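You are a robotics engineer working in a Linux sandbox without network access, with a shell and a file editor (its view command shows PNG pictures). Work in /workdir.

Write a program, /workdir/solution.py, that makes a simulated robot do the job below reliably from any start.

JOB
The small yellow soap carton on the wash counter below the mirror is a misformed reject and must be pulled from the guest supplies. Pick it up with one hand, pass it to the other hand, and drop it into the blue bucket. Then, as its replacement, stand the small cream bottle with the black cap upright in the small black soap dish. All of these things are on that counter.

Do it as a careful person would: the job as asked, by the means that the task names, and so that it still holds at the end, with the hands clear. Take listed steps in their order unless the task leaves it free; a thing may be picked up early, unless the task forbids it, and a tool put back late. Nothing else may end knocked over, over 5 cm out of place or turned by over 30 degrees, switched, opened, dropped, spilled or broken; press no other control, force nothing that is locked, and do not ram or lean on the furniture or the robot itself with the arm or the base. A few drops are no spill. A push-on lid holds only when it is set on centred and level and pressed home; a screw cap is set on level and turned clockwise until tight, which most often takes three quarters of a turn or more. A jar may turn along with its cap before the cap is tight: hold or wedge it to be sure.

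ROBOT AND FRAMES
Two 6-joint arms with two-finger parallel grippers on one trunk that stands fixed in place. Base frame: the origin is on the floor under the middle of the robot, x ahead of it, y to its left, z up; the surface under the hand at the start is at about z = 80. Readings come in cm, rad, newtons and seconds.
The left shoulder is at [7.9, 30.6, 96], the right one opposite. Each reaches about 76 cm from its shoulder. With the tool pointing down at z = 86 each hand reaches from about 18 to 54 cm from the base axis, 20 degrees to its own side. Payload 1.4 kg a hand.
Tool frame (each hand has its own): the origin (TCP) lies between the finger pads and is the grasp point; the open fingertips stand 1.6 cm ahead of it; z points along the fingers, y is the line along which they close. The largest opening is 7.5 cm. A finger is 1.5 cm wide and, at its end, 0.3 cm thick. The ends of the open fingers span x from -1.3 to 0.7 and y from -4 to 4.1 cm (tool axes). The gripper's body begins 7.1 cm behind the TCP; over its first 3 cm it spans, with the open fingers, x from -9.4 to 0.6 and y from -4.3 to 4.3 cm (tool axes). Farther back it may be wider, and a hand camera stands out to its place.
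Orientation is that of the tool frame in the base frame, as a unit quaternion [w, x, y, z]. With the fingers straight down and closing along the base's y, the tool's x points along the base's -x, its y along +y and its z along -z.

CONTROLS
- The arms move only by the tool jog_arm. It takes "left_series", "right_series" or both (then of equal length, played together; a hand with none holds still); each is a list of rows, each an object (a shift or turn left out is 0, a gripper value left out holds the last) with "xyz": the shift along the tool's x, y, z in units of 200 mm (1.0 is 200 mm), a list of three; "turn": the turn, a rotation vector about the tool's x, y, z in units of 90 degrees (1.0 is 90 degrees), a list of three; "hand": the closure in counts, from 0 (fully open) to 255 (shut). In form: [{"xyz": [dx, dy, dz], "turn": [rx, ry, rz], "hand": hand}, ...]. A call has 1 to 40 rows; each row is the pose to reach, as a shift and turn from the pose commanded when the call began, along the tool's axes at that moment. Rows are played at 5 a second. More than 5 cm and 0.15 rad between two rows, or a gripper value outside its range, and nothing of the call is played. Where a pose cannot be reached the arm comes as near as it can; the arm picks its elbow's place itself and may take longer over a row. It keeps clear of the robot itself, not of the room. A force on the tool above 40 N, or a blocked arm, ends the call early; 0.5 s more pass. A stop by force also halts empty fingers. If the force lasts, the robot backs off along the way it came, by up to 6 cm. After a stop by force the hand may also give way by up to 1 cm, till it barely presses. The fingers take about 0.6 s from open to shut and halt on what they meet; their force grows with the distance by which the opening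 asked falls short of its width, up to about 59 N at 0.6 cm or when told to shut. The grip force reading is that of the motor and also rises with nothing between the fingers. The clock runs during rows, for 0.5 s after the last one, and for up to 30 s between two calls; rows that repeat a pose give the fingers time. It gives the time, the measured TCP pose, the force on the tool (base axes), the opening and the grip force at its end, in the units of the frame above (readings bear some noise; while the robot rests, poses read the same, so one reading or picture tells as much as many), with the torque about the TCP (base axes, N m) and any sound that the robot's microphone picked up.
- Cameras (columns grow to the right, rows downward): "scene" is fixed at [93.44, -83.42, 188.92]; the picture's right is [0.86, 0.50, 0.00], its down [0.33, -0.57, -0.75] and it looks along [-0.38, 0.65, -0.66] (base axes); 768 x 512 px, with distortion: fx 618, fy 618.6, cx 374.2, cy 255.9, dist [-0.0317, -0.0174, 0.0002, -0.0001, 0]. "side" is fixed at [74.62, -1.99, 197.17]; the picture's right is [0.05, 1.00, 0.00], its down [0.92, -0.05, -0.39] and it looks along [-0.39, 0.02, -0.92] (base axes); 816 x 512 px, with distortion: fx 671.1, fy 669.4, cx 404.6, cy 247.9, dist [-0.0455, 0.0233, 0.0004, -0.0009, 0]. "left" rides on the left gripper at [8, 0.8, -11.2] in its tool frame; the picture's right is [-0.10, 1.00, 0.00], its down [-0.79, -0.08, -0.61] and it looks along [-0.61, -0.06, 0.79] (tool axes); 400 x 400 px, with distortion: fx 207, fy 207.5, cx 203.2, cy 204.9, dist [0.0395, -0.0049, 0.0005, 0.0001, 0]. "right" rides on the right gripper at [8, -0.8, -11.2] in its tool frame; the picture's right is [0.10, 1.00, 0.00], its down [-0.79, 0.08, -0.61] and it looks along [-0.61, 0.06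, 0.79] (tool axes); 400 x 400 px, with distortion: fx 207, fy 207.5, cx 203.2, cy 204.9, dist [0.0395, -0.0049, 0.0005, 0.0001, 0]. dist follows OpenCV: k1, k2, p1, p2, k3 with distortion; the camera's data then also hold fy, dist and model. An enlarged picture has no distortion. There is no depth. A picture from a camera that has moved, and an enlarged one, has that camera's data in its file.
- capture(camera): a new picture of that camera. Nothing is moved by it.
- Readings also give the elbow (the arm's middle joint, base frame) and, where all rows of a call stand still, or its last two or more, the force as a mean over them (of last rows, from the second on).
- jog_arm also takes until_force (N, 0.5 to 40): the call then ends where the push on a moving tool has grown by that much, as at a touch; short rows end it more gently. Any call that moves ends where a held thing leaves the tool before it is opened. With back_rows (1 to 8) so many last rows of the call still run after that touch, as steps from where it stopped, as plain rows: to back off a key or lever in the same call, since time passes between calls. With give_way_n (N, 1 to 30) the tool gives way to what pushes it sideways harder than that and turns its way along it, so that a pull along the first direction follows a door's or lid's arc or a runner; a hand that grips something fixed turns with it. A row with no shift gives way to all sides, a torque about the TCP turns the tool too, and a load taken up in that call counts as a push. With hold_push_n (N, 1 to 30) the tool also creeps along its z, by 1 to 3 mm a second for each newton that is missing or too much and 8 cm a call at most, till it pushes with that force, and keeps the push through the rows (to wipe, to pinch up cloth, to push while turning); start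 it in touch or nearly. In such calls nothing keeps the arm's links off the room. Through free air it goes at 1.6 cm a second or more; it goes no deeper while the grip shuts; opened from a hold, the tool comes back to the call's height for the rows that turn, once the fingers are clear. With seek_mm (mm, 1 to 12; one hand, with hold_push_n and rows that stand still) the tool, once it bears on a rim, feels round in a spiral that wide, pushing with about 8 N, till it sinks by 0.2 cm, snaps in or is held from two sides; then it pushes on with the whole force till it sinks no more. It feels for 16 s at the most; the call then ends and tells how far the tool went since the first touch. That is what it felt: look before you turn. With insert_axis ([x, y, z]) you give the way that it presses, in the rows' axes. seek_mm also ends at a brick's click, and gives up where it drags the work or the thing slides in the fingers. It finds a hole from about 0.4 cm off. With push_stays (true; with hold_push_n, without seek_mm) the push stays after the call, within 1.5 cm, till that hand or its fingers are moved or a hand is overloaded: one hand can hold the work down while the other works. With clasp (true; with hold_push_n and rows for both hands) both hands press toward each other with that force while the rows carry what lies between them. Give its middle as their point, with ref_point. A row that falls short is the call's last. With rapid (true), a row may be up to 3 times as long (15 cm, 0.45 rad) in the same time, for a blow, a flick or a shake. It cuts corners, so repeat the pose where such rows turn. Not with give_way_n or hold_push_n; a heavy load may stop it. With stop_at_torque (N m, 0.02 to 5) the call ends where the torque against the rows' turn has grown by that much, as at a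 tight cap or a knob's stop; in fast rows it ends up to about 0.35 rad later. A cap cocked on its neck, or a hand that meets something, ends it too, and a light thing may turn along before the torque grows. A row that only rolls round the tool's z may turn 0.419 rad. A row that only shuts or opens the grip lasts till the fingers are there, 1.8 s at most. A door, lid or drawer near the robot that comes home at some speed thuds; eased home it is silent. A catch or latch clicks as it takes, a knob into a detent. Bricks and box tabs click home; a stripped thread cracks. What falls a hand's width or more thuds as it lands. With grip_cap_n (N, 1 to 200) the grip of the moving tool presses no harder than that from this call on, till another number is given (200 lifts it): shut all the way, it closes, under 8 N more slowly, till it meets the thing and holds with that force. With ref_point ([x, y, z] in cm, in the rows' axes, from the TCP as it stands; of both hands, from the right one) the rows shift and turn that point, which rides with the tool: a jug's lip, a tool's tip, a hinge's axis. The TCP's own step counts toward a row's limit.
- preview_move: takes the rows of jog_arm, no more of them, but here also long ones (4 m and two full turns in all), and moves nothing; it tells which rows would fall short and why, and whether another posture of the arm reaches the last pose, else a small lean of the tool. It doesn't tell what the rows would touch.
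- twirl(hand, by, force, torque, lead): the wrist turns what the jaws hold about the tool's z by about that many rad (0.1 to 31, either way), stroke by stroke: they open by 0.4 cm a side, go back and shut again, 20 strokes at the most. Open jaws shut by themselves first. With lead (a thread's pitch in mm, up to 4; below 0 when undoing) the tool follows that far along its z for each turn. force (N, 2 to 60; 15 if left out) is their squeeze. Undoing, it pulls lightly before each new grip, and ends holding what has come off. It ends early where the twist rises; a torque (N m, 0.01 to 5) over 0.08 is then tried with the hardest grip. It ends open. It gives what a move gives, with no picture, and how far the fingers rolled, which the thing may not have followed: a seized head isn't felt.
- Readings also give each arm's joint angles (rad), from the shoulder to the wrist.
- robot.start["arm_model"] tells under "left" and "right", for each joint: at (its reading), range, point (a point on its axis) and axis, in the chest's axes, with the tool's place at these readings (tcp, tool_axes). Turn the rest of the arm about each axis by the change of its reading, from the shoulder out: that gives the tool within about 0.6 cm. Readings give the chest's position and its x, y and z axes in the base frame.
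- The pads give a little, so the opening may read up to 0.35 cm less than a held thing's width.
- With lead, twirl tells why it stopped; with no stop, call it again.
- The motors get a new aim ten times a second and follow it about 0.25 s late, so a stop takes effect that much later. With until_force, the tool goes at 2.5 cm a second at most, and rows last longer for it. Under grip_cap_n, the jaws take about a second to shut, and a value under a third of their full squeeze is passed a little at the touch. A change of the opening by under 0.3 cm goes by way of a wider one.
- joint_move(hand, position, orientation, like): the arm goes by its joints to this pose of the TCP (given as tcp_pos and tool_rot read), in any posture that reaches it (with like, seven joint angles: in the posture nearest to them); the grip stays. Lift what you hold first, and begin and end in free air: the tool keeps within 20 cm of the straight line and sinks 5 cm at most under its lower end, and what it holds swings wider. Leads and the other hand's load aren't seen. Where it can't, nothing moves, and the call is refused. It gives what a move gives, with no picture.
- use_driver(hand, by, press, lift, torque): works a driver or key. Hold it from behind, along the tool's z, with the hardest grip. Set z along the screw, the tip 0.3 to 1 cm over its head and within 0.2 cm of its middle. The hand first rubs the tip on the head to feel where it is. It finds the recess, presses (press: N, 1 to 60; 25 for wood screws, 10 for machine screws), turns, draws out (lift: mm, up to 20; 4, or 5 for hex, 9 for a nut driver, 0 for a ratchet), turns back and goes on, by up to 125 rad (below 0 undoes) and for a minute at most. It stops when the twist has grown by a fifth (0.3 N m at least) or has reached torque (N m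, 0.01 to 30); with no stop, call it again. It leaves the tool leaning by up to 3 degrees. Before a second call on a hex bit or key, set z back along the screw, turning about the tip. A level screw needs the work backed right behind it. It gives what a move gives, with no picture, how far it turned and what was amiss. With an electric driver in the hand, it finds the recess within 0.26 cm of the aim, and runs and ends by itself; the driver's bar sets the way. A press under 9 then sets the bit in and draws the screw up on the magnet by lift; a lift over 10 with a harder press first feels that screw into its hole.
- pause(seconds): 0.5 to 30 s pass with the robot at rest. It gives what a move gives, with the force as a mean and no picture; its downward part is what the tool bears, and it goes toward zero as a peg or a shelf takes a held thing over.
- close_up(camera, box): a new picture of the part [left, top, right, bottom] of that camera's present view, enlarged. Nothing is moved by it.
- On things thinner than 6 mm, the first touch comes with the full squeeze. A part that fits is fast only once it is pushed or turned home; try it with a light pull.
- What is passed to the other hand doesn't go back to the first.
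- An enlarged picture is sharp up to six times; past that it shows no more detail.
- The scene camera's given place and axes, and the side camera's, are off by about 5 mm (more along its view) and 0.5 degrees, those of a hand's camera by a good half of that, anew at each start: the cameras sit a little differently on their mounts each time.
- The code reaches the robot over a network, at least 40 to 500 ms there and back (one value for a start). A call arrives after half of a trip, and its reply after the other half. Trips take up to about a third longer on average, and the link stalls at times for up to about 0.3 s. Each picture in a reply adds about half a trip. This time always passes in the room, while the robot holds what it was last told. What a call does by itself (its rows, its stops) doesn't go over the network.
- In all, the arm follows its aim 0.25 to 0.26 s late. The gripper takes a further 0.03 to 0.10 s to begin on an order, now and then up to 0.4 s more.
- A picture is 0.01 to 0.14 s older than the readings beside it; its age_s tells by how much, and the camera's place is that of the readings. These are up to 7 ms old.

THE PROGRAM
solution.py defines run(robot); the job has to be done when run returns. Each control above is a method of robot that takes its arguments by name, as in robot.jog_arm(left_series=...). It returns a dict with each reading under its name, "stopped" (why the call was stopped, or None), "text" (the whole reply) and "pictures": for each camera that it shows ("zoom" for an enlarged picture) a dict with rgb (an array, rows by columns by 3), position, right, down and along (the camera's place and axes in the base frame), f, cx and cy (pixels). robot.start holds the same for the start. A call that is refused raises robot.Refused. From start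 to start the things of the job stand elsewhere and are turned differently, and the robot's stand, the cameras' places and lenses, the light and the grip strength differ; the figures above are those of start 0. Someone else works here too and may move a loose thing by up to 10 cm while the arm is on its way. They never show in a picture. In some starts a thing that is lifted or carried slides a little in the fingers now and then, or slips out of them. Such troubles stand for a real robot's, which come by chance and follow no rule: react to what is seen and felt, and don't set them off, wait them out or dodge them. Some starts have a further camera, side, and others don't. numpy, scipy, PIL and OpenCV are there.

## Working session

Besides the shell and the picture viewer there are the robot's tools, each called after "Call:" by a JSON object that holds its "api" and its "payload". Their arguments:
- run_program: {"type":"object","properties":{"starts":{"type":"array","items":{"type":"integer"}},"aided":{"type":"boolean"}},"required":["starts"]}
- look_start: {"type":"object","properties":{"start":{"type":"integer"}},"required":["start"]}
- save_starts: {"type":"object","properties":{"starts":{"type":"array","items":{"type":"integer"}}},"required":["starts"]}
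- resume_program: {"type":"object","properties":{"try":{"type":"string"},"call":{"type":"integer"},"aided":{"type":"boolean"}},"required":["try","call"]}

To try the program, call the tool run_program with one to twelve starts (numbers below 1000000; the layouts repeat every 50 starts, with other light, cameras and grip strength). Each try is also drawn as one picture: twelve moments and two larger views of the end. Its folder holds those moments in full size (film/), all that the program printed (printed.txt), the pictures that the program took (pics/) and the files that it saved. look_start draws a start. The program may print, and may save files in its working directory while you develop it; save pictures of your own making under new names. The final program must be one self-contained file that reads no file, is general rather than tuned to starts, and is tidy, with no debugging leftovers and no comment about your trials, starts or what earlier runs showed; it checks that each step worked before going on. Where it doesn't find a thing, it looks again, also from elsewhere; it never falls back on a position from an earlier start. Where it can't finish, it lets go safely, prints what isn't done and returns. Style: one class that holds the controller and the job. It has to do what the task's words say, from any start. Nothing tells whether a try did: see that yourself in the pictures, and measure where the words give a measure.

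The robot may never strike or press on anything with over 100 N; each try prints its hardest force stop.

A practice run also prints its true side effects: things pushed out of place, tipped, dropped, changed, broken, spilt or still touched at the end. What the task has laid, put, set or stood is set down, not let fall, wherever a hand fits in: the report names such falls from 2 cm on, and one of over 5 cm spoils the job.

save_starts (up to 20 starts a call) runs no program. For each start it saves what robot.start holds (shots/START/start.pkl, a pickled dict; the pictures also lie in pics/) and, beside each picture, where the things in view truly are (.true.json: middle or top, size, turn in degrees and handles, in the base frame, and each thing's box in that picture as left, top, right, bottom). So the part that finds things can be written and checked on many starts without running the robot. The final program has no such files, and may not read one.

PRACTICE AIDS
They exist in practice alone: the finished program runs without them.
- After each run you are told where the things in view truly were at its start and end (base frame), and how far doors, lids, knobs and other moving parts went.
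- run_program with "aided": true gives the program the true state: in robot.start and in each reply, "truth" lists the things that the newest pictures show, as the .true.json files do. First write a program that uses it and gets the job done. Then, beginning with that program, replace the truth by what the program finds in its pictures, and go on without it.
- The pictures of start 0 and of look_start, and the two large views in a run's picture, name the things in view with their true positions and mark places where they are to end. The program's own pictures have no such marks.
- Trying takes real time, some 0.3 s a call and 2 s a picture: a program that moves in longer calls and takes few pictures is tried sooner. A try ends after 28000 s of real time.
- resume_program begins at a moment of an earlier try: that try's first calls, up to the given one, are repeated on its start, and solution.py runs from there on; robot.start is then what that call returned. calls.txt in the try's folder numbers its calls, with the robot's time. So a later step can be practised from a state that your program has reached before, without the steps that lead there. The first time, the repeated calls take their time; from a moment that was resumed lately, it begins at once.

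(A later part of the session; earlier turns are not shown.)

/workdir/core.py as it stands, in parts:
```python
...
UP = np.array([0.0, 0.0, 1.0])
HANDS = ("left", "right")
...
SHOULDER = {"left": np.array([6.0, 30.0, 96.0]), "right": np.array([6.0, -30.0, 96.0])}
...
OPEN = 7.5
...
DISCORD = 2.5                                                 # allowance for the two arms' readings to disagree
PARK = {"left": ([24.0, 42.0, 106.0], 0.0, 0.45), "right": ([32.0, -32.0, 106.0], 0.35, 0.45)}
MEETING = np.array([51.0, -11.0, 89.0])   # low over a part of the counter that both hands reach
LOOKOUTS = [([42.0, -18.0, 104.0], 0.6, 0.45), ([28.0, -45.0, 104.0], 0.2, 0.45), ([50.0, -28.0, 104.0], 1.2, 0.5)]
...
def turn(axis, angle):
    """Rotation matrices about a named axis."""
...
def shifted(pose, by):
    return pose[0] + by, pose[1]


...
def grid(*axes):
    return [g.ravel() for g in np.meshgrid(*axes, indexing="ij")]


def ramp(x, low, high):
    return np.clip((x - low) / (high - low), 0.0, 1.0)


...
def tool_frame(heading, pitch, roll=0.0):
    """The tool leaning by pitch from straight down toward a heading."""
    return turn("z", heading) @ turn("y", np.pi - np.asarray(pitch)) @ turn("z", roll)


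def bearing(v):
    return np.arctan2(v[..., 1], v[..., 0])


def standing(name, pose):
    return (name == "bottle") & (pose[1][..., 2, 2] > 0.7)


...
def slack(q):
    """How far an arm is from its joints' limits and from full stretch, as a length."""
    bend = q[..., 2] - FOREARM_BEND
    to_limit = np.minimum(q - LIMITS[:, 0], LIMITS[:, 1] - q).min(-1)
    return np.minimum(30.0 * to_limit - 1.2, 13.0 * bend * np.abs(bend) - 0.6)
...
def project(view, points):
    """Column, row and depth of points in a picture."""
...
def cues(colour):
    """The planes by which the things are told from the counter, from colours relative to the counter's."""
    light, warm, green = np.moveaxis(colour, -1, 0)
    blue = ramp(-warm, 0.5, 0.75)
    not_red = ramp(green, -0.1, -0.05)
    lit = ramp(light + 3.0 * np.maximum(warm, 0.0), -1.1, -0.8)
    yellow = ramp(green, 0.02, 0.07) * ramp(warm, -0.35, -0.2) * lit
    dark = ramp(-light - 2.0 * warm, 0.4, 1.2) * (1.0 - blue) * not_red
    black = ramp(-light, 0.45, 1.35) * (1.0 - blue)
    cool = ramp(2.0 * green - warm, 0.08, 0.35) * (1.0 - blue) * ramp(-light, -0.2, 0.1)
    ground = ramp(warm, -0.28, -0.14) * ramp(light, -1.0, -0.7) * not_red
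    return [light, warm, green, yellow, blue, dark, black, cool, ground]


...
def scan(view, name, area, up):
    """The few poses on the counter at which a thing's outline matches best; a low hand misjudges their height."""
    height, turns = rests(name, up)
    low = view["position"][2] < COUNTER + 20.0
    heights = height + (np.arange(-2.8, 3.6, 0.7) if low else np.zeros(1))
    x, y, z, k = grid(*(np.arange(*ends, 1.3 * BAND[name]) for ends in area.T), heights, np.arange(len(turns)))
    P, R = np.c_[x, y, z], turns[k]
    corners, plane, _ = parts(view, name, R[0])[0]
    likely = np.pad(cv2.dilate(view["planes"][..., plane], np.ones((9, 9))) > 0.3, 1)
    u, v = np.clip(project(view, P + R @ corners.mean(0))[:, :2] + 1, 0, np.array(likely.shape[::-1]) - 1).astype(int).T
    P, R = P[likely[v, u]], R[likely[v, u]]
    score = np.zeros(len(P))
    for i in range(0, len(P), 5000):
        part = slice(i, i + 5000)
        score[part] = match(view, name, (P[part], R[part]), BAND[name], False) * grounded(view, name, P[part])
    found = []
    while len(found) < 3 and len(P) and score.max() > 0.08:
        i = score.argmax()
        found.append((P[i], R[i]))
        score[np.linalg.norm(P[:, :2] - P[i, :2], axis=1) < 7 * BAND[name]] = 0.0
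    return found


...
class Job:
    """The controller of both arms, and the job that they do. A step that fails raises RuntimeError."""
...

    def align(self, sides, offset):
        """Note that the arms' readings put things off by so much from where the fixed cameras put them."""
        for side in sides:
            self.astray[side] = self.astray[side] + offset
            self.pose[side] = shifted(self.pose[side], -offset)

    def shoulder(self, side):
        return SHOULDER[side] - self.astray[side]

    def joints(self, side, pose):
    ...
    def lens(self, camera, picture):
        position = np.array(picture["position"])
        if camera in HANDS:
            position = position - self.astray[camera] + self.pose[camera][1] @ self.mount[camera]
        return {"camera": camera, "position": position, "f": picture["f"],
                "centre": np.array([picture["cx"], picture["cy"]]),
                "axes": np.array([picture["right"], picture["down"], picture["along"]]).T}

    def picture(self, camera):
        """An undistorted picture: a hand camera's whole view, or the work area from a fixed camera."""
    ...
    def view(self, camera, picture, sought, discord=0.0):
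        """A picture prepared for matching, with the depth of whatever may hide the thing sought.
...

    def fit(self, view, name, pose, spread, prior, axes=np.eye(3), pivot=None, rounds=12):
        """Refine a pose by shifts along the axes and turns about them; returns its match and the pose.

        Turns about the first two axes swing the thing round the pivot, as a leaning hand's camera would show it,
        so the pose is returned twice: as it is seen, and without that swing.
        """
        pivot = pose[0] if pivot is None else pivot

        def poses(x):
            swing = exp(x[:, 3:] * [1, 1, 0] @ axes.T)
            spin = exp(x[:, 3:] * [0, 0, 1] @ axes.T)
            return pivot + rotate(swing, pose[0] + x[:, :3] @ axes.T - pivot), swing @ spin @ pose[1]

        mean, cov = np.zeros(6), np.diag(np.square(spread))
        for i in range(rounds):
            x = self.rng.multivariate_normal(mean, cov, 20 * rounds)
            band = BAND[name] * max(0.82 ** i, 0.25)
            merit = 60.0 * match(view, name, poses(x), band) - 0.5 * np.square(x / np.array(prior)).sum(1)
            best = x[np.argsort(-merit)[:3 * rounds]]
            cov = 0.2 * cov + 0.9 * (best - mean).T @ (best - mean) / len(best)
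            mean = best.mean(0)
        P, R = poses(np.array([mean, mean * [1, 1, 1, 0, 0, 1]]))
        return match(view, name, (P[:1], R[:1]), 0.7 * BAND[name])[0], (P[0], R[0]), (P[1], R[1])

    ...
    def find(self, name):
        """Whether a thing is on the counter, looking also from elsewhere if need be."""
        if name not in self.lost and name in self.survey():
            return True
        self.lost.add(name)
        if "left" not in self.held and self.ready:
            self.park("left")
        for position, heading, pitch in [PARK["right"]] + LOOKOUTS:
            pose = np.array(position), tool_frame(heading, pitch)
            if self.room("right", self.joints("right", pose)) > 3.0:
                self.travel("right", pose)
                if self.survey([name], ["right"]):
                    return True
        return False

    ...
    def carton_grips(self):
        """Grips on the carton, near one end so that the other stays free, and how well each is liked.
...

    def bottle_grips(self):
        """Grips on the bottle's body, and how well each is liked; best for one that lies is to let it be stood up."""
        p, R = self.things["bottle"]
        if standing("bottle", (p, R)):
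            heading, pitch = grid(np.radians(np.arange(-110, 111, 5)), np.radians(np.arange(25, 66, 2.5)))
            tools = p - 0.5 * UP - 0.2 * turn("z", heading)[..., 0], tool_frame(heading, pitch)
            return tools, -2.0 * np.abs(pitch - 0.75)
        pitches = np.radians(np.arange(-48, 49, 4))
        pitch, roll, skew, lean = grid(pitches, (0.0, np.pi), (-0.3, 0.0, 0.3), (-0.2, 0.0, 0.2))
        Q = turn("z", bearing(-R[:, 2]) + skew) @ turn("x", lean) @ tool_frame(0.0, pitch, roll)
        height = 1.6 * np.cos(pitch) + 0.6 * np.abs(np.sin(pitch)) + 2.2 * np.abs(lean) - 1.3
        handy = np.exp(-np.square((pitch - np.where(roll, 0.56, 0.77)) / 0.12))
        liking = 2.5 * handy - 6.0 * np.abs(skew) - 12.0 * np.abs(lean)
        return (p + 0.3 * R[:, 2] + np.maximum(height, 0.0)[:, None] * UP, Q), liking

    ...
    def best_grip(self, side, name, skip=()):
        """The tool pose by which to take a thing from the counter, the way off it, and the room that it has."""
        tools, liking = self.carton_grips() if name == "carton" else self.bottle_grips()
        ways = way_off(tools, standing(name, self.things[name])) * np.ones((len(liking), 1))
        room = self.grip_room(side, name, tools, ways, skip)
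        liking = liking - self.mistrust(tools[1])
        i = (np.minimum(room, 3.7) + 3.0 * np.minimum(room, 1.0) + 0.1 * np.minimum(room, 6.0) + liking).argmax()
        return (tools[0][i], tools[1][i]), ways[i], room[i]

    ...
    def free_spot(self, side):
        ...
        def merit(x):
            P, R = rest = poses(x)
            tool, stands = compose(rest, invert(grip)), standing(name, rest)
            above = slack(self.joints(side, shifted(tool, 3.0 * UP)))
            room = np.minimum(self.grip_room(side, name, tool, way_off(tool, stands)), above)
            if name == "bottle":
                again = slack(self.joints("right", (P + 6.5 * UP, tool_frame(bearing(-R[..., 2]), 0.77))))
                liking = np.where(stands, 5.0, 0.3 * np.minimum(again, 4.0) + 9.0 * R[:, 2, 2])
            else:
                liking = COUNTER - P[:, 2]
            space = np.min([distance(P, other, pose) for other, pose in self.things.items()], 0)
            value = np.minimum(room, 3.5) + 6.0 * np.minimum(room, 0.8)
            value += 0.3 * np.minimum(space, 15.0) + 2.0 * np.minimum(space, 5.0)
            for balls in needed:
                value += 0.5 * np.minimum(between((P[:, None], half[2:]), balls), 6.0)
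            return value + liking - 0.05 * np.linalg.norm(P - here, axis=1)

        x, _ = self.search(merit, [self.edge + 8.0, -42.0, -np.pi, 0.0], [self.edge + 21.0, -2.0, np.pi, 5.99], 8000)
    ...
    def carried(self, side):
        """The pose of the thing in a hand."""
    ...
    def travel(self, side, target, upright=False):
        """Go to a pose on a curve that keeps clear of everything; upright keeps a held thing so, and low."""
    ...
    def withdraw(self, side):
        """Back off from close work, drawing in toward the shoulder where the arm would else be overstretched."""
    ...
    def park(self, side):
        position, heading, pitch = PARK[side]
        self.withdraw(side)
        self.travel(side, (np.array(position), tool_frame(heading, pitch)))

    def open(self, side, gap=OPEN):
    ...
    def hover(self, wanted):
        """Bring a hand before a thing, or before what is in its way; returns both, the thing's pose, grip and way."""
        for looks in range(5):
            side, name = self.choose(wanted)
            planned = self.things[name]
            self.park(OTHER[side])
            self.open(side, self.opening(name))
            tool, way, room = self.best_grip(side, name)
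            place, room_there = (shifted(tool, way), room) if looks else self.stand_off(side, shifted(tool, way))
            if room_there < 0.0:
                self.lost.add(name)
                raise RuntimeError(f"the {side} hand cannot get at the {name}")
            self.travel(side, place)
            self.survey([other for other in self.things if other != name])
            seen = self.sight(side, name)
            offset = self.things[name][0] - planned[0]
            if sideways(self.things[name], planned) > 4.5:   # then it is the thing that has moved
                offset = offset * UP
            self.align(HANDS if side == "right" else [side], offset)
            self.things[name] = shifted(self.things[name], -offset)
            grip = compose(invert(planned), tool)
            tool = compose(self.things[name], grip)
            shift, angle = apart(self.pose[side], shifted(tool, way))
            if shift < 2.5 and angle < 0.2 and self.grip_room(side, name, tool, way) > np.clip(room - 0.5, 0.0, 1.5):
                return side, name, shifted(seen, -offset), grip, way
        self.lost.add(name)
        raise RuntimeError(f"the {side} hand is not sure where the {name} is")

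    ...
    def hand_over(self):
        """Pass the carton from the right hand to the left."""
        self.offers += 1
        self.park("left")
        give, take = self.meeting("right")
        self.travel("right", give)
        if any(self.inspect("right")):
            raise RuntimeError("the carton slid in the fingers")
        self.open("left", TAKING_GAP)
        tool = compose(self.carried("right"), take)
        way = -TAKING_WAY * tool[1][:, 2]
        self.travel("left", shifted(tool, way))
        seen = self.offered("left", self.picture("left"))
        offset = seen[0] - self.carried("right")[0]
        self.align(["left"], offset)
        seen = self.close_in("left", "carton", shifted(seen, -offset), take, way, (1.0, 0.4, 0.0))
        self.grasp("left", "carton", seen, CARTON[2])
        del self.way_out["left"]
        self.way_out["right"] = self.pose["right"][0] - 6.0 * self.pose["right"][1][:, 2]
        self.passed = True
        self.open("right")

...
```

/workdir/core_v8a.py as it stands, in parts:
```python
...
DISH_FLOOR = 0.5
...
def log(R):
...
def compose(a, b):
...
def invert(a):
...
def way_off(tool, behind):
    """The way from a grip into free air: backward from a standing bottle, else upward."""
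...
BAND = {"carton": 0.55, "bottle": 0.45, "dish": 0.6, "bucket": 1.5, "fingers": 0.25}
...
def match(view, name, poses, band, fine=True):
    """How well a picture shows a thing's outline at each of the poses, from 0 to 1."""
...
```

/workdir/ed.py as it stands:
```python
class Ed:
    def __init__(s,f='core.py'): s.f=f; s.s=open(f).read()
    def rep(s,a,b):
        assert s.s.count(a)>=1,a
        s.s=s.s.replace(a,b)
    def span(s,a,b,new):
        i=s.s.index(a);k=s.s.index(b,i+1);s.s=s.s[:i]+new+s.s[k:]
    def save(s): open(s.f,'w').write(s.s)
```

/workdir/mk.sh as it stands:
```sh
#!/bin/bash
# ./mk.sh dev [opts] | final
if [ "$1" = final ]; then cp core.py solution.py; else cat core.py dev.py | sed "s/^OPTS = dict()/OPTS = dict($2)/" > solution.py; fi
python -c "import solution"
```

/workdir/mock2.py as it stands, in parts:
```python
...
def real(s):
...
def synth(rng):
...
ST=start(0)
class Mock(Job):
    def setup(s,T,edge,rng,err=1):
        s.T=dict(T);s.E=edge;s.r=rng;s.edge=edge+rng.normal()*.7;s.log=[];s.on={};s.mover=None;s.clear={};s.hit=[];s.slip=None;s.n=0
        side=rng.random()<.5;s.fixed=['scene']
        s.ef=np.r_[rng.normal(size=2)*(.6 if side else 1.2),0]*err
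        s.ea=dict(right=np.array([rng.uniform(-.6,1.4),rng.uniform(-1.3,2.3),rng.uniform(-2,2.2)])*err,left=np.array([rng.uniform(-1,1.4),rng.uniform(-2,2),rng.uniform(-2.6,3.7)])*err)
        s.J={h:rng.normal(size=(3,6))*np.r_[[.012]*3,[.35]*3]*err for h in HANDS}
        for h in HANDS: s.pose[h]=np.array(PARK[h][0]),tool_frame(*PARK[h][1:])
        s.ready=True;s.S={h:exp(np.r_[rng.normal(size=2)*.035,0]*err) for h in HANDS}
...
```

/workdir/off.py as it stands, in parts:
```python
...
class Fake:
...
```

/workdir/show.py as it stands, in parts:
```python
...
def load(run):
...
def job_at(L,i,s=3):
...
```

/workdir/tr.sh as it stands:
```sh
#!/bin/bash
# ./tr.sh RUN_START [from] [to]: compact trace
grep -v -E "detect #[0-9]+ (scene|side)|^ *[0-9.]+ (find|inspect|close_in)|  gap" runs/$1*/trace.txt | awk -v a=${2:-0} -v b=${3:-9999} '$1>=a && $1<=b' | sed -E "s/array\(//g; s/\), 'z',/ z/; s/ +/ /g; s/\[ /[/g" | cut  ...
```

```bash
cd /workdir && export OMP_NUM_THREADS=1 OPENBLAS_NUM_THREADS=1 MALLOC_TRIM_THRESHOLD_=1000000000 MALLOC_MMAP_THRESHOLD_=1000000000 && python - <<'EOF'
import glob,re,numpy as np
A=[]
for f in glob.glob('runs/0[23]*/trace.txt'):
    if '034_start88' in f: continue
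    for l in open(f):
        if 'astray' in l: A.append([float(x) for x in re.findall(r'-?\d+\.\d*',l.split('astray')[1])])
A=np.array([a for a in A if len(a)==6]);print(len(A));print(np.percentile(A,[0,2,50,98,100],axis=0).round(1))
EOF
cat > /tmp/e.py <<'EOF'
from ed import *
e=Ed('core.py')
e.rep('''    black = ramp(-light, 0.45, 1.35) * (1.0 - blue)
''','''    black = ramp(-light, 0.45, 1.35) * (1.0 - blue) * ramp(cv2.GaussianBlur(green, (0, 0), 1.2), -0.18, -0.08)
''')
e.rep('''    heights = height + (np.arange(-2.8, 3.6, 0.7) if low else np.zeros(1))
''','''    heights = height + (np.arange(-2.8, 3.6, 0.7) - view["astray"][2] if low else np.zeros(1))
''')
e.rep('''        position = np.array(picture["position"])
        if camera in HANDS:
            position = position - self.astray[camera] + self.pose[camera][1] @ self.mount[camera]
        return {"camera": camera, "position": position, "f": picture["f"],
''','''        position, astray = np.array(picture["position"]), self.astray.get(camera)
        if camera in HANDS:
            position = position - astray + self.pose[camera][1] @ self.mount[camera]
        return {"camera": camera, "position": position, "astray": astray, "f": picture["f"],
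''')
e.span('''    def align(self, sides, offset):''','''    def shoulder(''','''    def align(self, side, offset):
        """Note that an arm's readings put things off by so much from where the fixed cameras put them.

        Returns as much of the offset as is credible. The left arm is first taken to err like the right.
        """
        offset = np.clip(self.astray[side] + offset, -MOST_ASTRAY[side], MOST_ASTRAY[side]) - self.astray[side]
        for hand in HANDS if side == "right" and not self.passed else [side]:
            self.astray[hand] = self.astray[hand] + offset
            self.pose[hand] = shifted(self.pose[hand], -offset)
        return offset

    def station(self, side, position, heading, pitch):
        """A pose that is given in an arm's own readings."""
        return position - self.astray[side], tool_frame(heading, pitch)

''')
e.rep('''            self.align(HANDS if side == "right" else [side], offset)
''','''            offset = self.align(side, offset)
''')
e.rep('''        offset = seen[0] - self.carried("right")[0]
        self.align(["left"], offset)
''','''        offset = self.align("left", seen[0] - self.carried("right")[0])
''')
e.rep('''PARK = {"left"''','''MOST_ASTRAY = {"left": 6.0, "right": 3.5}                     # how far off they can be at all
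PARK = {"left"''')
e.rep('''        for position, heading, pitch in [PARK["right"]] + LOOKOUTS:
            pose = np.array(position), tool_frame(heading, pitch)
''','''        for lookout in [PARK["right"]] + LOOKOUTS:
            pose = self.station("right", *lookout)
''')
e.rep('''        position, heading, pitch = PARK[side]
        self.withdraw(side)
        self.travel(side, (np.array(position), tool_frame(heading, pitch)))
''','''        self.withdraw(side)
        self.travel(side, self.station(side, *PARK[side]))
''')
e.span('''    def bottle_grips(self):''','''        pitches = np.radians(np.arange(-48''','''    def bottle_grips(self, side):
        """Grips on the bottle's body, and how well each is liked.

        One that stands is taken at a lean at which the hand also reaches the dish; one that lies, so as to stand it up.
        """
        p, R = self.things["bottle"]
        if standing("bottle", (p, R)):
            headings = np.radians(np.arange(-110, 111, 5))
            heading, pitch = grid(headings, np.radians(np.arange(25, 66, 2.5)))
            tools = p - 0.5 * UP - 0.2 * turn("z", heading)[..., 0], tool_frame(heading, pitch)
            liking = -2.0 * np.abs(pitch - 0.75) - 0.3 * np.abs(heading - bearing(p - SHOULDER[side]))
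            if side == "right" and self.discarded and "dish" in self.things:
                reach = slack(self.joints(side, (self.things["dish"][0] + 7.5 * UP, tools[1])))
                reach = np.tile(reach.reshape(len(headings), -1).max(0), len(headings))
                liking += 0.5 * np.minimum(reach, 4.0) + 2.0 * np.minimum(reach, 1.5)
            return tools, liking
''')
e.rep('''self.carton_grips() if name == "carton" else self.bottle_grips()''','''self.carton_grips() if name == "carton" else self.bottle_grips(side)''')
e.rep('''            return value + liking - 0.05 * np.linalg.norm(P - here, axis=1)
''','''            return value + liking + 1.5 * self.watched(P) - 0.05 * np.linalg.norm(P - here, axis=1)
''')
e.rep('''    def fit(self, view, name, pose''','''    def watched(self, places):
        """Whether each of the places is well within the picture of a fixed camera."""
        pictures = [(camera, self.cameras[camera]) for camera in self.fixed]
        at = [project(self.lens(*pair), places)[:, :2] / pair[1]["rgb"].shape[1::-1] for pair in pictures]
        return (np.abs(np.array(at) - 0.5).max(-1) < 0.44).any(0)

    def fit(self, view, name, pose''')
e.save()
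EOF
PYTHONPATH=. python /tmp/e.py; awk 'length>120' core.py
cat > t_dr.py <<'EOF'
"""Which pitch is chosen for the bottle, and what reach is left at the dish."""
from mock2 import *
for s in list(range(30))+list(range(100,160)):
    rng=np.random.default_rng([s,0]);T,edge=real(s) if s<30 else synth(rng)
    out=[]
    for disc in (False,True):
        j=Job(Fake(ST));j.things={n:p for n,p in T.items() if n!='carton'};j.discarded=disc
        for h in HANDS: j.pose[h]=j.station(h,*PARK[h])
        tool,way,room=j.best_grip('right','bottle');pitch=np.arccos(-tool[1][2,2])
        R=tool_frame(np.radians(np.arange(-110,111,5)),pitch);d=T['dish'][0]
        reach=np.min([j.room('right',j.joints('right',(d+z*UP,R)),OPEN,('dish','bottle','counter')) for z in (3.8,7.5)],0).max()
        out+=[np.degrees(pitch),np.degrees(bearing(tool[1][:,2])),room,reach]
    if out[3]<3 or out[7]<3 or out[6]<out[2]-.3: print(s,T['bottle'][0][:2],d[:2],np.round(out,1))
EOF
python t_dr.py
```

```text
166
[[-1.3 -2.4 -3.5 -1.1 -1.1 -2. ]
 [-1.1 -1.1 -3.2 -0.9 -0.9 -1.9]
 [ 0.6  0.1  0.5  0.5  0.3  0.3]
 [ 3.4  1.7  3.4  2.5  2.   1.4]
 [ 3.9  1.9  3.8  4.1  2.4  2.4]]
101 [58.28 -5.07] [ 68.48 -17.82] [42.5 25.   4.9  1.9 45.  25.   5.1  4. ]
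```

```bash
cd /workdir && export OMP_NUM_THREADS=1 OPENBLAS_NUM_THREADS=1 && cat > t_88b.py <<'EOF'
from show import *
L=load('034_start88');j,p=job_at(L,46);j.passed=j.discarded=True
print({n:q[0] for n,q in j.things.items()},j.astray,j.held['right'][1][0])
seat=(DISH_FLOOR-.8+4.65)*UP;spins=turn('z',np.arange(72)*np.pi/36)
d=j.things['dish'][0];P,R=tools=compose((d+seat,spins),invert(j.held['right'][1]));away=way_off(tools,True);h=3.5*UP
off=(j.carried('right')[0]-d)*[1,1,0];print(np.linalg.norm(off))
for n,pl in dict(stop=P+h+away*[.5,.5,0],above=P+h,seat=P,away=P+away).items():
    q=j.joints('right',(pl,R));r=j.room('right',q,OPEN,('dish','bottle','counter'));i=r.argmax();print(n,r.max().round(1),np.degrees(bearing(R[i][:,2])).round(),slack(q).max().round(1))
for i in (41,43):
  for a in (0,1):
    j,p=job_at(L,i);j.passed=j.discarded=True
    if a: j.astray=L['pics'][46]['astray']
    t,w,r=j.best_grip('right','bottle');pitch=np.arccos(-t[1][2,2]);R=tool_frame(np.radians(np.arange(-110,111,5)),pitch)
    print(i,j.astray['right'],np.degrees([pitch,bearing(t[1][:,2])]),r,slack(j.joints('right',(j.things['dish'][0]+7.5*UP,R))).max())
EOF
python t_88b.py; grep -l "right': array(\[ *[34]\." runs/0*/trace.txt
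```

```text
{'bucket': array([64.48, 23.35, 93.3 ]), 'dish': array([ 66.07, -11.76,  80.8 ])} {'left': array([ 1.82, -1.45,  0.48]), 'right': array([ 1.82, -0.86, -0.65])} [-0.21  0.   -0.37]
10.341062022954134
stop 7.1 13.0 7.1
above -0.7 13.0 -0.7
seat 0.8 13.0 0.8
away 9.4 -7.0 15.8
41 [ 0.43 -0.01 -0.6 ] [45. -5.] 4.0542169217465345 5.230042481739602
41 [ 1.82 -0.86 -0.65] [47.5 -5. ] 4.060951697669917 5.097038535213232
43 [ 0.43 -0.01 -0.6 ] [45. -5.] 4.0542169217465345 5.230042481739602
43 [ 1.82 -0.86 -0.65] [47.5 -5. ] 4.060951697669917 5.097038535213232
runs/030_start76/trace.txt
runs/034_start89/trace.txt
```

```bash
cd /workdir && export OMP_NUM_THREADS=1 OPENBLAS_NUM_THREADS=1 MALLOC_TRIM_THRESHOLD_=1000000000 MALLOC_MMAP_THRESHOLD_=1000000000 && sed -i 's/liking += 0.5 \* np.minimum(reach, 4.0) + 2.0 \* np.minimum(reach, 1.5)/liking += 0.2 * np.minimum(reach, 7.0) + 2.0 * np.minimum(reach, 2.5)/' core.py && cat > t_bf.py <<'EOF'
from show import *
import core_v8a
new,old=core.cues,core_v8a.cues;D=[]
for f in sorted(glob.glob('runs/*/log.pkl')):
    if int(f[5:8])<28: continue
    L=load(f[:-8]);done=set()
    for x in L['fits']:
        i=x['index'];p=L['pics'][i]
        if x['name']!='bottle' or x['how']!='fit' or i in done: continue
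        done.add(i);s=[]
        for c in (old,new):
            core.cues=c;j,_=job_at(L,i);v=j.view(p['cam'],p['pic'],'bottle');s.append(match(v,'bottle',(x['pose'][0][None],x['pose'][1][None]),.7*BAND['bottle'])[0])
        D.append(s+[bool(p['held'])])
D=np.array(D)
for h in (0,1): d=D[D[:,2]==h];print('held' if h else 'track',len(d),'old',np.percentile(d[:,0],[0,5,25,50]),'new',np.percentile(d[:,1],[0,5,25,50]),'diff',np.percentile(d[:,1]-d[:,0],[0,5,50,95]))
EOF
python t_bf.py; sed -i 's/for h in HANDS: s.pose\[h\]=np.array(PARK\[h\]\[0\]),tool_frame(\*PARK\[h\]\[1:\])/for h in HANDS: s.pose[h]=s.station(h,*PARK[h])/' mock2.py; ./mk.sh dev; cp core.py core_v8b.py; (python mock2.py moved "range(100,200)" 1 > v/mm.txt 2>&1 &)
```

```text
track 152 old [0.38 0.42 0.52 0.63] new [0.38 0.43 0.56 0.64] diff [-0.06 -0.    0.    0.09]
held 163 old [0.02 0.32 0.36 0.41] new [0.02 0.32 0.36 0.42] diff [-0.02 -0.01  0.    0.02]
```

Call:
{"api": "run_program", "payload": {"starts": [88,138,188,238,131,132,133,134,136,137], "aided": true}}

```text
start 88: the program ran to its end; ended at 180 s after 82 calls; force stops 0; side effects: none; picture: runs/035_start88/film.png
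truly, at the start (base frame, cm): soap box middle [50.0, -13.3, 80.8], turned -168.0 degrees; bucket middle [64.8, 24.1, 93.2], turned 179.0 degrees; shower gel bottle middle [56.7, -10.5, 84.5], turned 1.0 degrees; soap dish top [66.1, -11.4, 80.5], turned -3.0 degrees; towel ring middle [41.0, -45.0, 67.0], turned to 0.0 degrees (shut 0.0, open 100.0); bottle cap middle [56.7, -10.5, 88.6], turned 1.0 degrees; soap dish middle [66.1, -11.4, 80.8], turned -3.0 degrees; bucket handle middle [64.9, 37.4, 103.8], turned to 93.0 degrees (shut 93.0, open -93.0)
truly, at the end (base frame, cm): soap box middle [70.4, 21.1, 81.2], turned 136.0 degrees; bucket middle [64.8, 24.1, 93.2], turned 179.0 degrees; shower gel bottle middle [65.5, -11.5, 85.0], turned 16.0 degrees; soap dish top [66.1, -11.4, 80.5], turned -3.0 degrees; bucket handle middle [64.9, 37.4, 103.8], turned to 93.0 degrees (shut 93.0, open -93.0); towel ring middle [41.0, -45.0, 67.0], turned to 0.0 degrees (shut 0.0, open 100.0); bottle cap middle [65.5, -11.5, 89.1], turned 16.0 degrees
truly, parts that move: towel ring turns from 0 (shut) to 100 (open) degrees: 0 at the start, 0 to 0 on the way, 0 at the end; bucket handle turns from 93 (shut) to -93 (open) degrees: 93 at the start, 93 to 93 on the way, 93 at the end; right cupboard door turns from 0 (shut) to 100 (open) degrees: 0 at the start, 0 to 0 on the way, 0 at the end; basin stopper slides from 0 (shut) to 13 (open) mm: 13 at the start, 13 to 13 on the way, 13 at the end
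END 180.1 passed True discarded True placed True pics 45 F 10

start 138: the program ran to its end; ended at 205 s after 90 calls; force stops 0; side effects: none; picture: runs/035_start138/film.png
truly, at the start (base frame, cm): soap box middle [50.0, -13.3, 80.8], turned -168.0 degrees; bucket middle [64.8, 24.1, 93.2], turned 179.0 degrees; shower gel bottle middle [56.7, -10.5, 84.5], turned 1.0 degrees; soap dish top [66.1, -11.4, 80.5], turned -3.0 degrees; bottle cap middle [56.7, -10.5, 88.6], turned 1.0 degrees; towel ring middle [41.0, -45.0, 67.0], turned to 0.0 degrees (shut 0.0, open 100.0); soap dish middle [66.1, -11.4, 80.8], turned -3.0 degrees; bucket handle middle [64.9, 37.4, 103.8], turned to 93.0 degrees (shut 93.0, open -93.0)
truly, at the end (base frame, cm): soap box middle [69.4, 19.2, 81.2], turned 134.0 degrees; bucket middle [64.8, 24.1, 93.2], turned 179.0 degrees; shower gel bottle middle [65.8, -11.6, 85.0], turned 15.0 degrees; soap dish top [66.1, -11.4, 80.5], turned -3.0 degrees; bucket handle middle [64.9, 37.4, 103.8], turned to 93.0 degrees (shut 93.0, open -93.0); towel ring middle [41.0, -45.0, 67.0], turned to 0.0 degrees (shut 0.0, open 100.0); bottle cap middle [65.8, -11.6, 89.1], turned 15.0 degrees
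truly, parts that move: towel ring turns from 0 (shut) to 100 (open) degrees: 0 at the start, 0 to 0 on the way, 0 at the end; bucket handle turns from 93 (shut) to -93 (open) degrees: 93 at the start, 93 to 93 on the way, 93 at the end; right cupboard door turns from 0 (shut) to 100 (open) degrees: 0 at the start, 0 to 0 on the way, 0 at the end; basin stopper slides from 0 (shut) to 13 (open) mm: 13 at the start, 13 to 13 on the way, 13 at the end
END 205.1 passed True discarded True placed True pics 46 F 10

start 188: the program ran to its end; ended at 234 s after 104 calls; force stops 0; side effects: none; picture: runs/035_start188/film.png
truly, at the start (base frame, cm): soap box middle [50.0, -13.3, 80.8], turned -168.0 degrees; bucket middle [64.8, 24.1, 93.2], turned 179.0 degrees; shower gel bottle middle [56.7, -10.5, 84.5], turned 1.0 degrees; soap dish top [66.1, -11.4, 80.5], turned -3.0 degrees; towel ring middle [41.0, -45.0, 67.0], turned to 0.0 degrees (shut 0.0, open 100.0); bottle cap middle [56.7, -10.5, 88.6], turned 1.0 degrees; soap dish middle [66.1, -11.4, 80.8], turned -3.0 degrees; bucket handle middle [64.9, 37.4, 103.8], turned to 93.0 degrees (shut 93.0, open -93.0)
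truly, at the end (base frame, cm): soap box middle [69.9, 26.4, 82.5], turned 170.0 degrees; bucket middle [64.8, 24.1, 93.2], turned 179.0 degrees; shower gel bottle middle [65.8, -10.9, 85.0], turned 15.0 degrees; soap dish top [66.1, -11.4, 80.5], turned -3.0 degrees; bucket handle middle [64.9, 37.4, 103.8], turned to 93.0 degrees (shut 93.0, open -93.0); towel ring middle [41.0, -45.0, 67.0], turned to 0.0 degrees (shut 0.0, open 100.0); bottle cap middle [65.8, -10.9, 89.1], turned 15.0 degrees
truly, parts that move: towel ring turns from 0 (shut) to 100 (open) degrees: 0 at the start, 0 to 0 on the way, 0 at the end; bucket handle turns from 93 (shut) to -93 (open) degrees: 93 at the start, 93 to 93 on the way, 93 at the end; right cupboard door turns from 0 (shut) to 100 (open) degrees: 0 at the start, 0 to 0 on the way, 0 at the end; basin stopper slides from 0 (shut) to 13 (open) mm: 13 at the start, 13 to 13 on the way, 13 at the end
Setback: the left hand does not see the carton where it was
END 234.1 passed True discarded True placed True pics 52 F 8

start 238: the program ran to its end; ended at 181 s after 96 calls; force stops 0; side effects: none; picture: runs/035_start238/film.png
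truly, at the start (base frame, cm): soap box middle [50.0, -13.3, 80.8], turned -168.0 degrees; bucket middle [64.8, 24.1, 93.2], turned 179.0 degrees; shower gel bottle middle [56.7, -10.5, 84.5], turned 1.0 degrees; soap dish top [66.1, -11.4, 80.5], turned -3.0 degrees; bottle cap middle [56.7, -10.5, 88.6], turned 1.0 degrees; towel ring middle [41.0, -45.0, 67.0], turned to 0.0 degrees (shut 0.0, open 100.0); soap dish middle [66.1, -11.4, 80.8], turned -3.0 degrees; bucket handle middle [64.9, 37.4, 103.8], turned to 93.0 degrees (shut 93.0, open -93.0)
truly, at the end (base frame, cm): soap box middle [58.9, 21.8, 81.2], turned 7.0 degrees; bucket middle [64.8, 24.1, 93.2], turned 179.0 degrees; shower gel bottle middle [65.8, -11.4, 85.0], turned 5.0 degrees; soap dish top [66.1, -11.4, 80.5], turned -3.0 degrees; bucket handle middle [64.9, 37.4, 103.8], turned to 93.0 degrees (shut 93.0, open -93.0); towel ring middle [41.0, -45.0, 67.0], turned to 0.0 degrees (shut 0.0, open 100.0); bottle cap middle [65.8, -11.4, 89.1], turned 5.0 degrees
truly, parts that move: towel ring turns from 0 (shut) to 100 (open) degrees: 0 at the start, 0 to 0 on the way, 0 at the end; bucket handle turns from 93 (shut) to -93 (open) degrees: 93 at the start, 93 to 93 on the way, 93 at the end; right cupboard door turns from 0 (shut) to 100 (open) degrees: 0 at the start, 0 to 0 on the way, 0 at the end; basin stopper slides from 0 (shut) to 13 (open) mm: 13 at the start, 13 to 13 on the way, 13 at the end
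END 180.7 passed True discarded True placed True pics 49 F 9

start 131: the program ran to its end; ended at 217 s after 95 calls; force stops 0; side effects: none; picture: runs/035_start131/film.png
truly, at the start (base frame, cm): soap box middle [57.1, -19.5, 80.8], turned 118.0 degrees; bucket middle [57.6, 22.7, 93.2], turned 88.0 degrees; shower gel bottle middle [57.5, 1.5, 84.5], turned -154.0 degrees; soap dish top [52.2, -31.4, 80.5], turned 83.0 degrees; soap dish middle [52.2, -31.4, 80.8], turned 83.0 degrees; towel ring middle [31.0, -45.0, 67.0], turned to 0.0 degrees (shut 0.0, open 100.0); squeegee middle [70.3, 51.8, 81.2], turned 90.0 degrees; bottle cap middle [57.5, 1.5, 88.6], turned -154.0 degrees; top drawer middle [58.2, 45.2, 58.0], slid to 0.0 (shut 0.0, open 38.0); cleaning cloth middle [78.6, -39.5, 81.8], its own corners [[77.1, -31.4, 80.7], [78.5, -43.7, 81.4], [78.6, -38.8, 83.1], [78.0, -34.6, 80.9]], 35% lying open; bucket handle middle [70.9, 22.3, 103.8], turned to 93.0 degrees (shut 93.0, open -93.0); round tray middle [79.2, -39.5, 81.5], turned -90.0 degrees; sponge middle [79.0, 44.0, 81.6]
truly, at the end (base frame, cm): soap box middle [64.8, 25.4, 83.4], turned 86.0 degrees; bucket middle [57.6, 22.7, 93.2], turned 88.0 degrees; shower gel bottle middle [52.2, -31.9, 85.0], turned -157.0 degrees; soap dish top [52.2, -31.4, 80.5], turned 83.0 degrees; bottle cap middle [52.2, -31.9, 89.1], turned -157.0 degrees; soap dish middle [52.2, -31.4, 80.8], turned 83.0 degrees; towel ring middle [31.0, -45.0, 67.0], turned to 0.0 degrees (shut 0.0, open 100.0)
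truly, parts that move: towel ring turns from 0 (shut) to 100 (open) degrees: 0 at the start, 0 to 0 on the way, 0 at the end; top drawer slides from 0 (shut) to 380 (open) mm: 0 at the start, 0 to 0 on the way, 0 at the end; bucket handle turns from 93 (shut) to -93 (open) degrees: 93 at the start, 93 to 93 on the way, 93 at the end; basin stopper slides from 0 (shut) to 13 (open) mm: 13 at the start, 13 to 13 on the way, 13 at the end
END 216.6 passed True discarded True placed True pics 50 F 10

start 132: the program ran to its end; ended at 211 s after 93 calls; force stops 0; side effects: none; picture: runs/035_start132/film.png
truly, at the start (base frame, cm): soap box middle [49.6, -8.1, 80.8], turned -111.0 degrees; bucket middle [56.9, 21.8, 93.2], turned 80.0 degrees; shower gel bottle middle [51.0, -0.5, 84.5], turned -103.0 degrees; soap dish top [49.7, -26.8, 80.5], turned 164.0 degrees; soap dish middle [49.7, -26.8, 80.8], turned 164.0 degrees; towel ring middle [36.0, -45.0, 67.0], turned to 0.0 degrees (shut 0.0, open 100.0); bottle cap middle [51.0, -0.5, 88.6], turned -103.0 degrees; squeegee middle [75.3, 51.8, 81.2], turned 90.0 degrees; top drawer middle [63.2, 45.2, 58.0], slid to 0.0 (shut 0.0, open 38.0); bucket handle middle [70.0, 19.5, 103.8], turned to 93.0 degrees (shut 93.0, open -93.0)
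truly, at the end (base frame, cm): soap box middle [55.0, 25.6, 81.2], turned -126.0 degrees; bucket middle [56.9, 21.8, 93.2], turned 80.0 degrees; shower gel bottle middle [49.8, -27.1, 85.0], turned -102.0 degrees; soap dish top [49.7, -26.8, 80.5], turned 164.0 degrees; bottle cap middle [49.8, -27.1, 89.1], turned -102.0 degrees; soap dish middle [49.7, -26.8, 80.8], turned 164.0 degrees; towel ring middle [36.0, -45.0, 67.0], turned to 0.0 degrees (shut 0.0, open 100.0)
truly, parts that move: towel ring turns from 0 (shut) to 100 (open) degrees: 0 at the start, 0 to 0 on the way, 0 at the end; top drawer slides from 0 (shut) to 380 (open) mm: 0 at the start, 0 to 0 on the way, 0 at the end; bucket handle turns from 93 (shut) to -93 (open) degrees: 93 at the start, 93 to 93 on the way, 93 at the end; right cupboard door turns from 0 (shut) to 100 (open) degrees: 0 at the start, 0 to 0 on the way, 0 at the end
END 210.6 passed True discarded True placed True pics 51 F 12

start 133: the program ran to its end; ended at 185 s after 86 calls; force stops 0; side effects: none; picture: runs/035_start133/film.png
truly, at the start (base frame, cm): soap box middle [44.8, -21.9, 80.8], turned 34.0 degrees; bucket middle [59.8, 19.5, 93.2], turned -102.0 degrees; shower gel bottle middle [64.4, -8.3, 84.5], turned 73.0 degrees; soap dish top [52.5, -35.0, 80.5], turned 73.0 degrees; soap dish middle [52.5, -35.0, 80.8], turned 73.0 degrees; bucket handle middle [46.8, 22.2, 103.8], turned to 93.0 degrees (shut 93.0, open -93.0); towel ring middle [36.0, -45.0, 67.0], turned to 0.0 degrees (shut 0.0, open 100.0); bottle cap middle [64.4, -8.3, 88.6], turned 73.0 degrees
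truly, at the end (base frame, cm): soap box middle [53.5, 19.8, 83.4], turned -162.0 degrees; bucket middle [59.8, 19.5, 93.2], turned -102.0 degrees; shower gel bottle middle [53.1, -35.2, 85.0], turned 72.0 degrees; soap dish top [52.5, -35.0, 80.5], turned 73.0 degrees; bottle cap middle [53.1, -35.2, 89.1], turned 72.0 degrees; bucket handle middle [46.8, 22.2, 103.8], turned to 93.0 degrees (shut 93.0, open -93.0); soap dish middle [52.5, -35.0, 80.8], turned 73.0 degrees; towel ring middle [36.0, -45.0, 67.0], turned to 0.0 degrees (shut 0.0, open 100.0)
truly, parts that move: bucket handle turns from 93 (shut) to -93 (open) degrees: 93 at the start, 93 to 93 on the way, 93 at the end; towel ring turns from 0 (shut) to 100 (open) degrees: 0 at the start, 0 to 0 on the way, 0 at the end; right cupboard door turns from 0 (shut) to 100 (open) degrees: 0 at the start, 0 to 0 on the way, 0 at the end; basin stopper slides from 0 (shut) to 13 (open) mm: 13 at the start, 13 to 13 on the way, 13 at the end
END 184.4 passed True discarded True placed True pics 48 F 9

start 134: the program ran to its end; ended at 192 s after 91 calls; force stops 0; side effects: none; picture: runs/035_start134/film.png
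truly, at the start (base frame, cm): soap box middle [43.8, -12.3, 80.8], turned -81.0 degrees; bucket middle [55.0, 22.4, 93.2], turned -92.0 degrees; shower gel bottle middle [55.8, 3.1, 84.5], turned -165.0 degrees; soap dish top [63.8, -5.7, 80.5], turned -90.0 degrees; bucket handle middle [41.7, 22.9, 103.8], turned to 93.0 degrees (shut 93.0, open -93.0); towel ring middle [36.0, -40.0, 67.0], turned to 0.0 degrees (shut 0.0, open 100.0); soap dish middle [63.8, -5.7, 80.8], turned -90.0 degrees; bottle cap middle [55.8, 3.1, 88.6], turned -165.0 degrees; squeegee middle [75.3, 56.8, 81.2], turned 90.0 degrees; top drawer middle [63.2, 50.2, 58.0], slid to 0.0 (shut 0.0, open 38.0); cleaning cloth middle [83.6, -34.5, 81.8], its own corners [[82.1, -26.4, 80.7], [83.5, -38.7, 81.4], [83.6, -33.8, 83.1], [83.0, -29.6, 80.9]], 35% lying open
truly, at the end (base frame, cm): soap box middle [53.0, 16.4, 81.2], turned 132.0 degrees; bucket middle [55.0, 22.4, 93.2], turned -92.0 degrees; shower gel bottle middle [63.8, -5.9, 85.0], turned -164.0 degrees; soap dish top [63.8, -5.7, 80.5], turned -90.0 degrees; bucket handle middle [41.7, 22.9, 103.8], turned to 93.0 degrees (shut 93.0, open -93.0); towel ring middle [36.0, -40.0, 67.0], turned to 0.0 degrees (shut 0.0, open 100.0)
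truly, parts that move: bucket handle turns from 93 (shut) to -93 (open) degrees: 93 at the start, 93 to 93 on the way, 93 at the end; towel ring turns from 0 (shut) to 100 (open) degrees: 0 at the start, 0 to 0 on the way, 0 at the end; top drawer slides from 0 (shut) to 380 (open) mm: 0 at the start, 0 to 0 on the way, 0 at the end; right cupboard door turns from 0 (shut) to 100 (open) degrees: 0 at the start, 0 to 0 on the way, 0 at the end; basin stopper slides from 0 (shut) to 13 (open) mm: 13 at the start, 13 to 13 on the way, 13 at the end
END 191.8 passed True discarded True placed True pics 49 F 8

start 136: the program ran to its end; ended at 200 s after 91 calls; force stops 0; side effects: none; picture: runs/035_start136/film.png
truly, at the start (base frame, cm): soap box middle [59.4, -14.6, 80.8], turned -67.0 degrees; bucket middle [56.9, 20.9, 93.2], turned -180.0 degrees; shower gel bottle middle [53.1, -2.8, 84.5], turned 21.0 degrees; soap dish top [46.8, -28.5, 80.5], turned 30.0 degrees; soap dish middle [46.8, -28.5, 80.8], turned 30.0 degrees; bucket handle middle [56.8, 34.2, 103.8], turned to 93.0 degrees (shut 93.0, open -93.0); towel ring middle [31.0, -45.0, 67.0], turned to 0.0 degrees (shut 0.0, open 100.0); bottle cap middle [53.1, -2.8, 88.6], turned 21.0 degrees; squeegee middle [70.3, 51.8, 81.2], turned 90.0 degrees; top drawer middle [58.2, 45.2, 58.0], slid to 0.0 (shut 0.0, open 38.0); cleaning cloth middle [78.6, -39.5, 81.8], its own corners [[77.1, -31.4, 80.7], [78.5, -43.7, 81.4], [78.6, -38.8, 83.1], [78.0, -34.6, 80.9]], 35% lying open; round tray middle [79.2, -39.5, 81.5], turned -90.0 degrees; sponge middle [79.0, 44.0, 81.6]
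truly, at the end (base frame, cm): soap box middle [51.8, 23.1, 81.2], turned 12.0 degrees; bucket middle [56.9, 20.9, 93.2], turned -180.0 degrees; shower gel bottle middle [46.8, -29.0, 85.0], turned 21.0 degrees; soap dish top [46.8, -28.5, 80.5], turned 30.0 degrees; bottle cap middle [46.8, -29.0, 89.1], turned 21.0 degrees; soap dish middle [46.8, -28.5, 80.8], turned 30.0 degrees; bucket handle middle [56.8, 34.2, 103.8], turned to 93.0 degrees (shut 93.0, open -93.0); towel ring middle [31.0, -45.0, 67.0], turned to 0.0 degrees (shut 0.0, open 100.0)
truly, parts that move: bucket handle turns from 93 (shut) to -93 (open) degrees: 93 at the start, 93 to 93 on the way, 93 at the end; towel ring turns from 0 (shut) to 100 (open) degrees: 0 at the start, 0 to 0 on the way, 0 at the end; top drawer slides from 0 (shut) to 380 (open) mm: 0 at the start, 0 to 0 on the way, 0 at the end; basin stopper slides from 0 (shut) to 13 (open) mm: 13 at the start, 13 to 13 on the way, 13 at the end
END 199.9 passed True discarded True placed True pics 49 F 8

start 137: the program ran to its end; ended at 202 s after 100 calls; force stops 0; side effects: none; picture: runs/035_start137/film.png
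truly, at the start (base frame, cm): soap box middle [42.4, -11.2, 80.8], turned 157.0 degrees; bucket middle [48.4, 15.2, 93.2], turned 15.0 degrees; shower gel bottle middle [55.7, -9.4, 84.5], turned -18.0 degrees; soap dish top [53.1, -31.9, 80.5], turned -32.0 degrees; soap dish middle [53.1, -31.9, 80.8], turned -32.0 degrees; bottle cap middle [55.7, -9.4, 88.6], turned -18.0 degrees; towel ring middle [31.0, -50.0, 67.0], turned to 0.0 degrees (shut 0.0, open 100.0); squeegee middle [70.3, 46.8, 81.2], turned 90.0 degrees; top drawer middle [58.2, 40.2, 58.0], slid to 0.0 (shut 0.0, open 38.0); bucket handle middle [51.8, 2.4, 103.8], turned to 93.0 degrees (shut 93.0, open -93.0); sponge middle [79.0, 39.0, 81.6]; cleaning cloth middle [78.6, -44.5, 81.8], its own corners [[77.1, -36.4, 80.7], [78.5, -48.7, 81.4], [78.6, -43.8, 83.1], [78.0, -39.6, 80.9]], 35% lying open; round tray middle [79.2, -44.5, 81.5], turned -90.0 degrees
truly, at the end (base frame, cm): soap box middle [41.8, 16.6, 82.5], turned -13.0 degrees; bucket middle [48.4, 15.2, 93.2], turned 15.0 degrees; shower gel bottle middle [53.7, -31.7, 85.0], turned -18.0 degrees; soap dish top [53.1, -31.9, 80.5], turned -32.0 degrees; bottle cap middle [53.7, -31.7, 89.1], turned -18.0 degrees; soap dish middle [53.1, -31.9, 80.8], turned -32.0 degrees; bucket handle middle [51.8, 2.4, 103.8], turned to 93.0 degrees (shut 93.0, open -93.0); towel ring middle [31.0, -50.0, 67.0], turned to 0.0 degrees (shut 0.0, open 100.0)
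truly, parts that move: towel ring turns from 0 (shut) to 100 (open) degrees: 0 at the start, 0 to 0 on the way, 0 at the end; top drawer slides from 0 (shut) to 380 (open) mm: 0 at the start, 0 to 0 on the way, 0 at the end; bucket handle turns from 93 (shut) to -93 (open) degrees: 93 at the start, 93 to 93 on the way, 93 at the end; right cupboard door turns from 0 (shut) to 100 (open) degrees: 0 at the start, 0 to 0 on the way, 0 at the end; basin stopper slides from 0 (shut) to 13 (open) mm: 13 at the start, 13 to 13 on the way, 13 at the end
END 202.5 passed True discarded True placed True pics 53 F 8
```

```bash
cd /workdir && export OMP_NUM_THREADS=1 OPENBLAS_NUM_THREADS=1; cat v/mm.txt; python t_drop2.py 034,035 | awk '{print $1,$3,$(NF-2),$NF}' | tr '\n' ';'; echo; ./tr.sh 035_start188 | grep -B12 -A3 '!!' | cut -c1-140
```

```text
034_start127 109.5 4.9 5.6;034_start130 111.2 5.0 5.9;034_start135 109.9 5.3 7.2;034_start185 109.9 4.6 7.0;034_start81 108.9 4.1 5.9;034_start82 109.2 5.0 6.8;034_start83 108.8 3.8 4.8;034_start84 106.5 2.3 3.5;034_start86 112.5 0.4 4.7;034_start87 107.5 0.4 5.5;034_start88 110.8 4.8 5.3;034_start89 109.9 5.2 5.9;035_start131 109.5 3.7 5.8;035_start132 110.7 3.3 5.2;035_start133 109.7 3.8 5.6;035_start134 106.9 2.9 4.1;035_start136 110.0 5.0 7.0;035_start137 107.8 0.5 5.7;035_start138 109.6 5.6 5.5;035_start188 106.1 4.3 3.1;035_start238 108.8 3.5 3.2;035_start88 110.4 3.9 5.3;
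 62.3 fit #17 left carton 0.65 [46.95 -9.21 90.77] err [-0.35 1.69 1.57] swing [1.6 -1.4 0. ]
 62.3 fit #17 left carton 0.67 [47.72 -9.73 90.47] err [0.42 1.17 1.27] swing [2.3 -2.7 -0. ]
 62.3 fit #17 left carton 0.69 [48.9 -10.67 89.95] err [1.6 0.23 0.75] swing [4. 0.6 -0. ]
 62.3 fit #17 left carton 0.71 [50.01 -11.43 89.52] err [2.71 -0.53 0.32] swing [5.2 1.4 0. ]
 62.3 fit #17 left carton 0.71 [51.11 -12.31 89.06] err [3.81 -1.41 -0.14] swing [5.9 2.7 -0. ]
 62.3 fit #17 left carton 0.74 [52.16 -13.57 88.45] err [4.86 -2.67 -0.75] swing [8. 4.1 -0. ]
 62.3 fit #17 left carton 0.64 [52.39 -13.7 88.43] err [5.09 -2.8 -0.77] swing [0.5 0.8 -0. ]
 62.3 fit #17 left carton 0.66 [52.16 -12.88 88.82] err [4.86 -1.98 -0.38] swing [0.5 0.1 0. ]
 62.3 align left 
 62.3 astray {'left': [4.14, -1.84, -0.94]), 'right': [-0.34, -0.13, -0.41])}
 68.4 move left at [43.25 -2.92 93.89] off [0.03 0.01 0.11] 0.4 F [-4.2 2.4 0.3]
 68.4 fit #18 left carton 0.27 [46.9 -11.04 89.04] err [-0.4 -0.14 -0.16] swing [-0.1 0.3 -0. ]
 68.4 !! the left hand does not see the carton where it was
 68.4 open left 4.6
 70.8 move left at [43.25 -2.95 93.75] off [0.03 -0.02 -0.03] 0.3 F [-2.4 2.1 0.7]
 70.8 hand_over
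```

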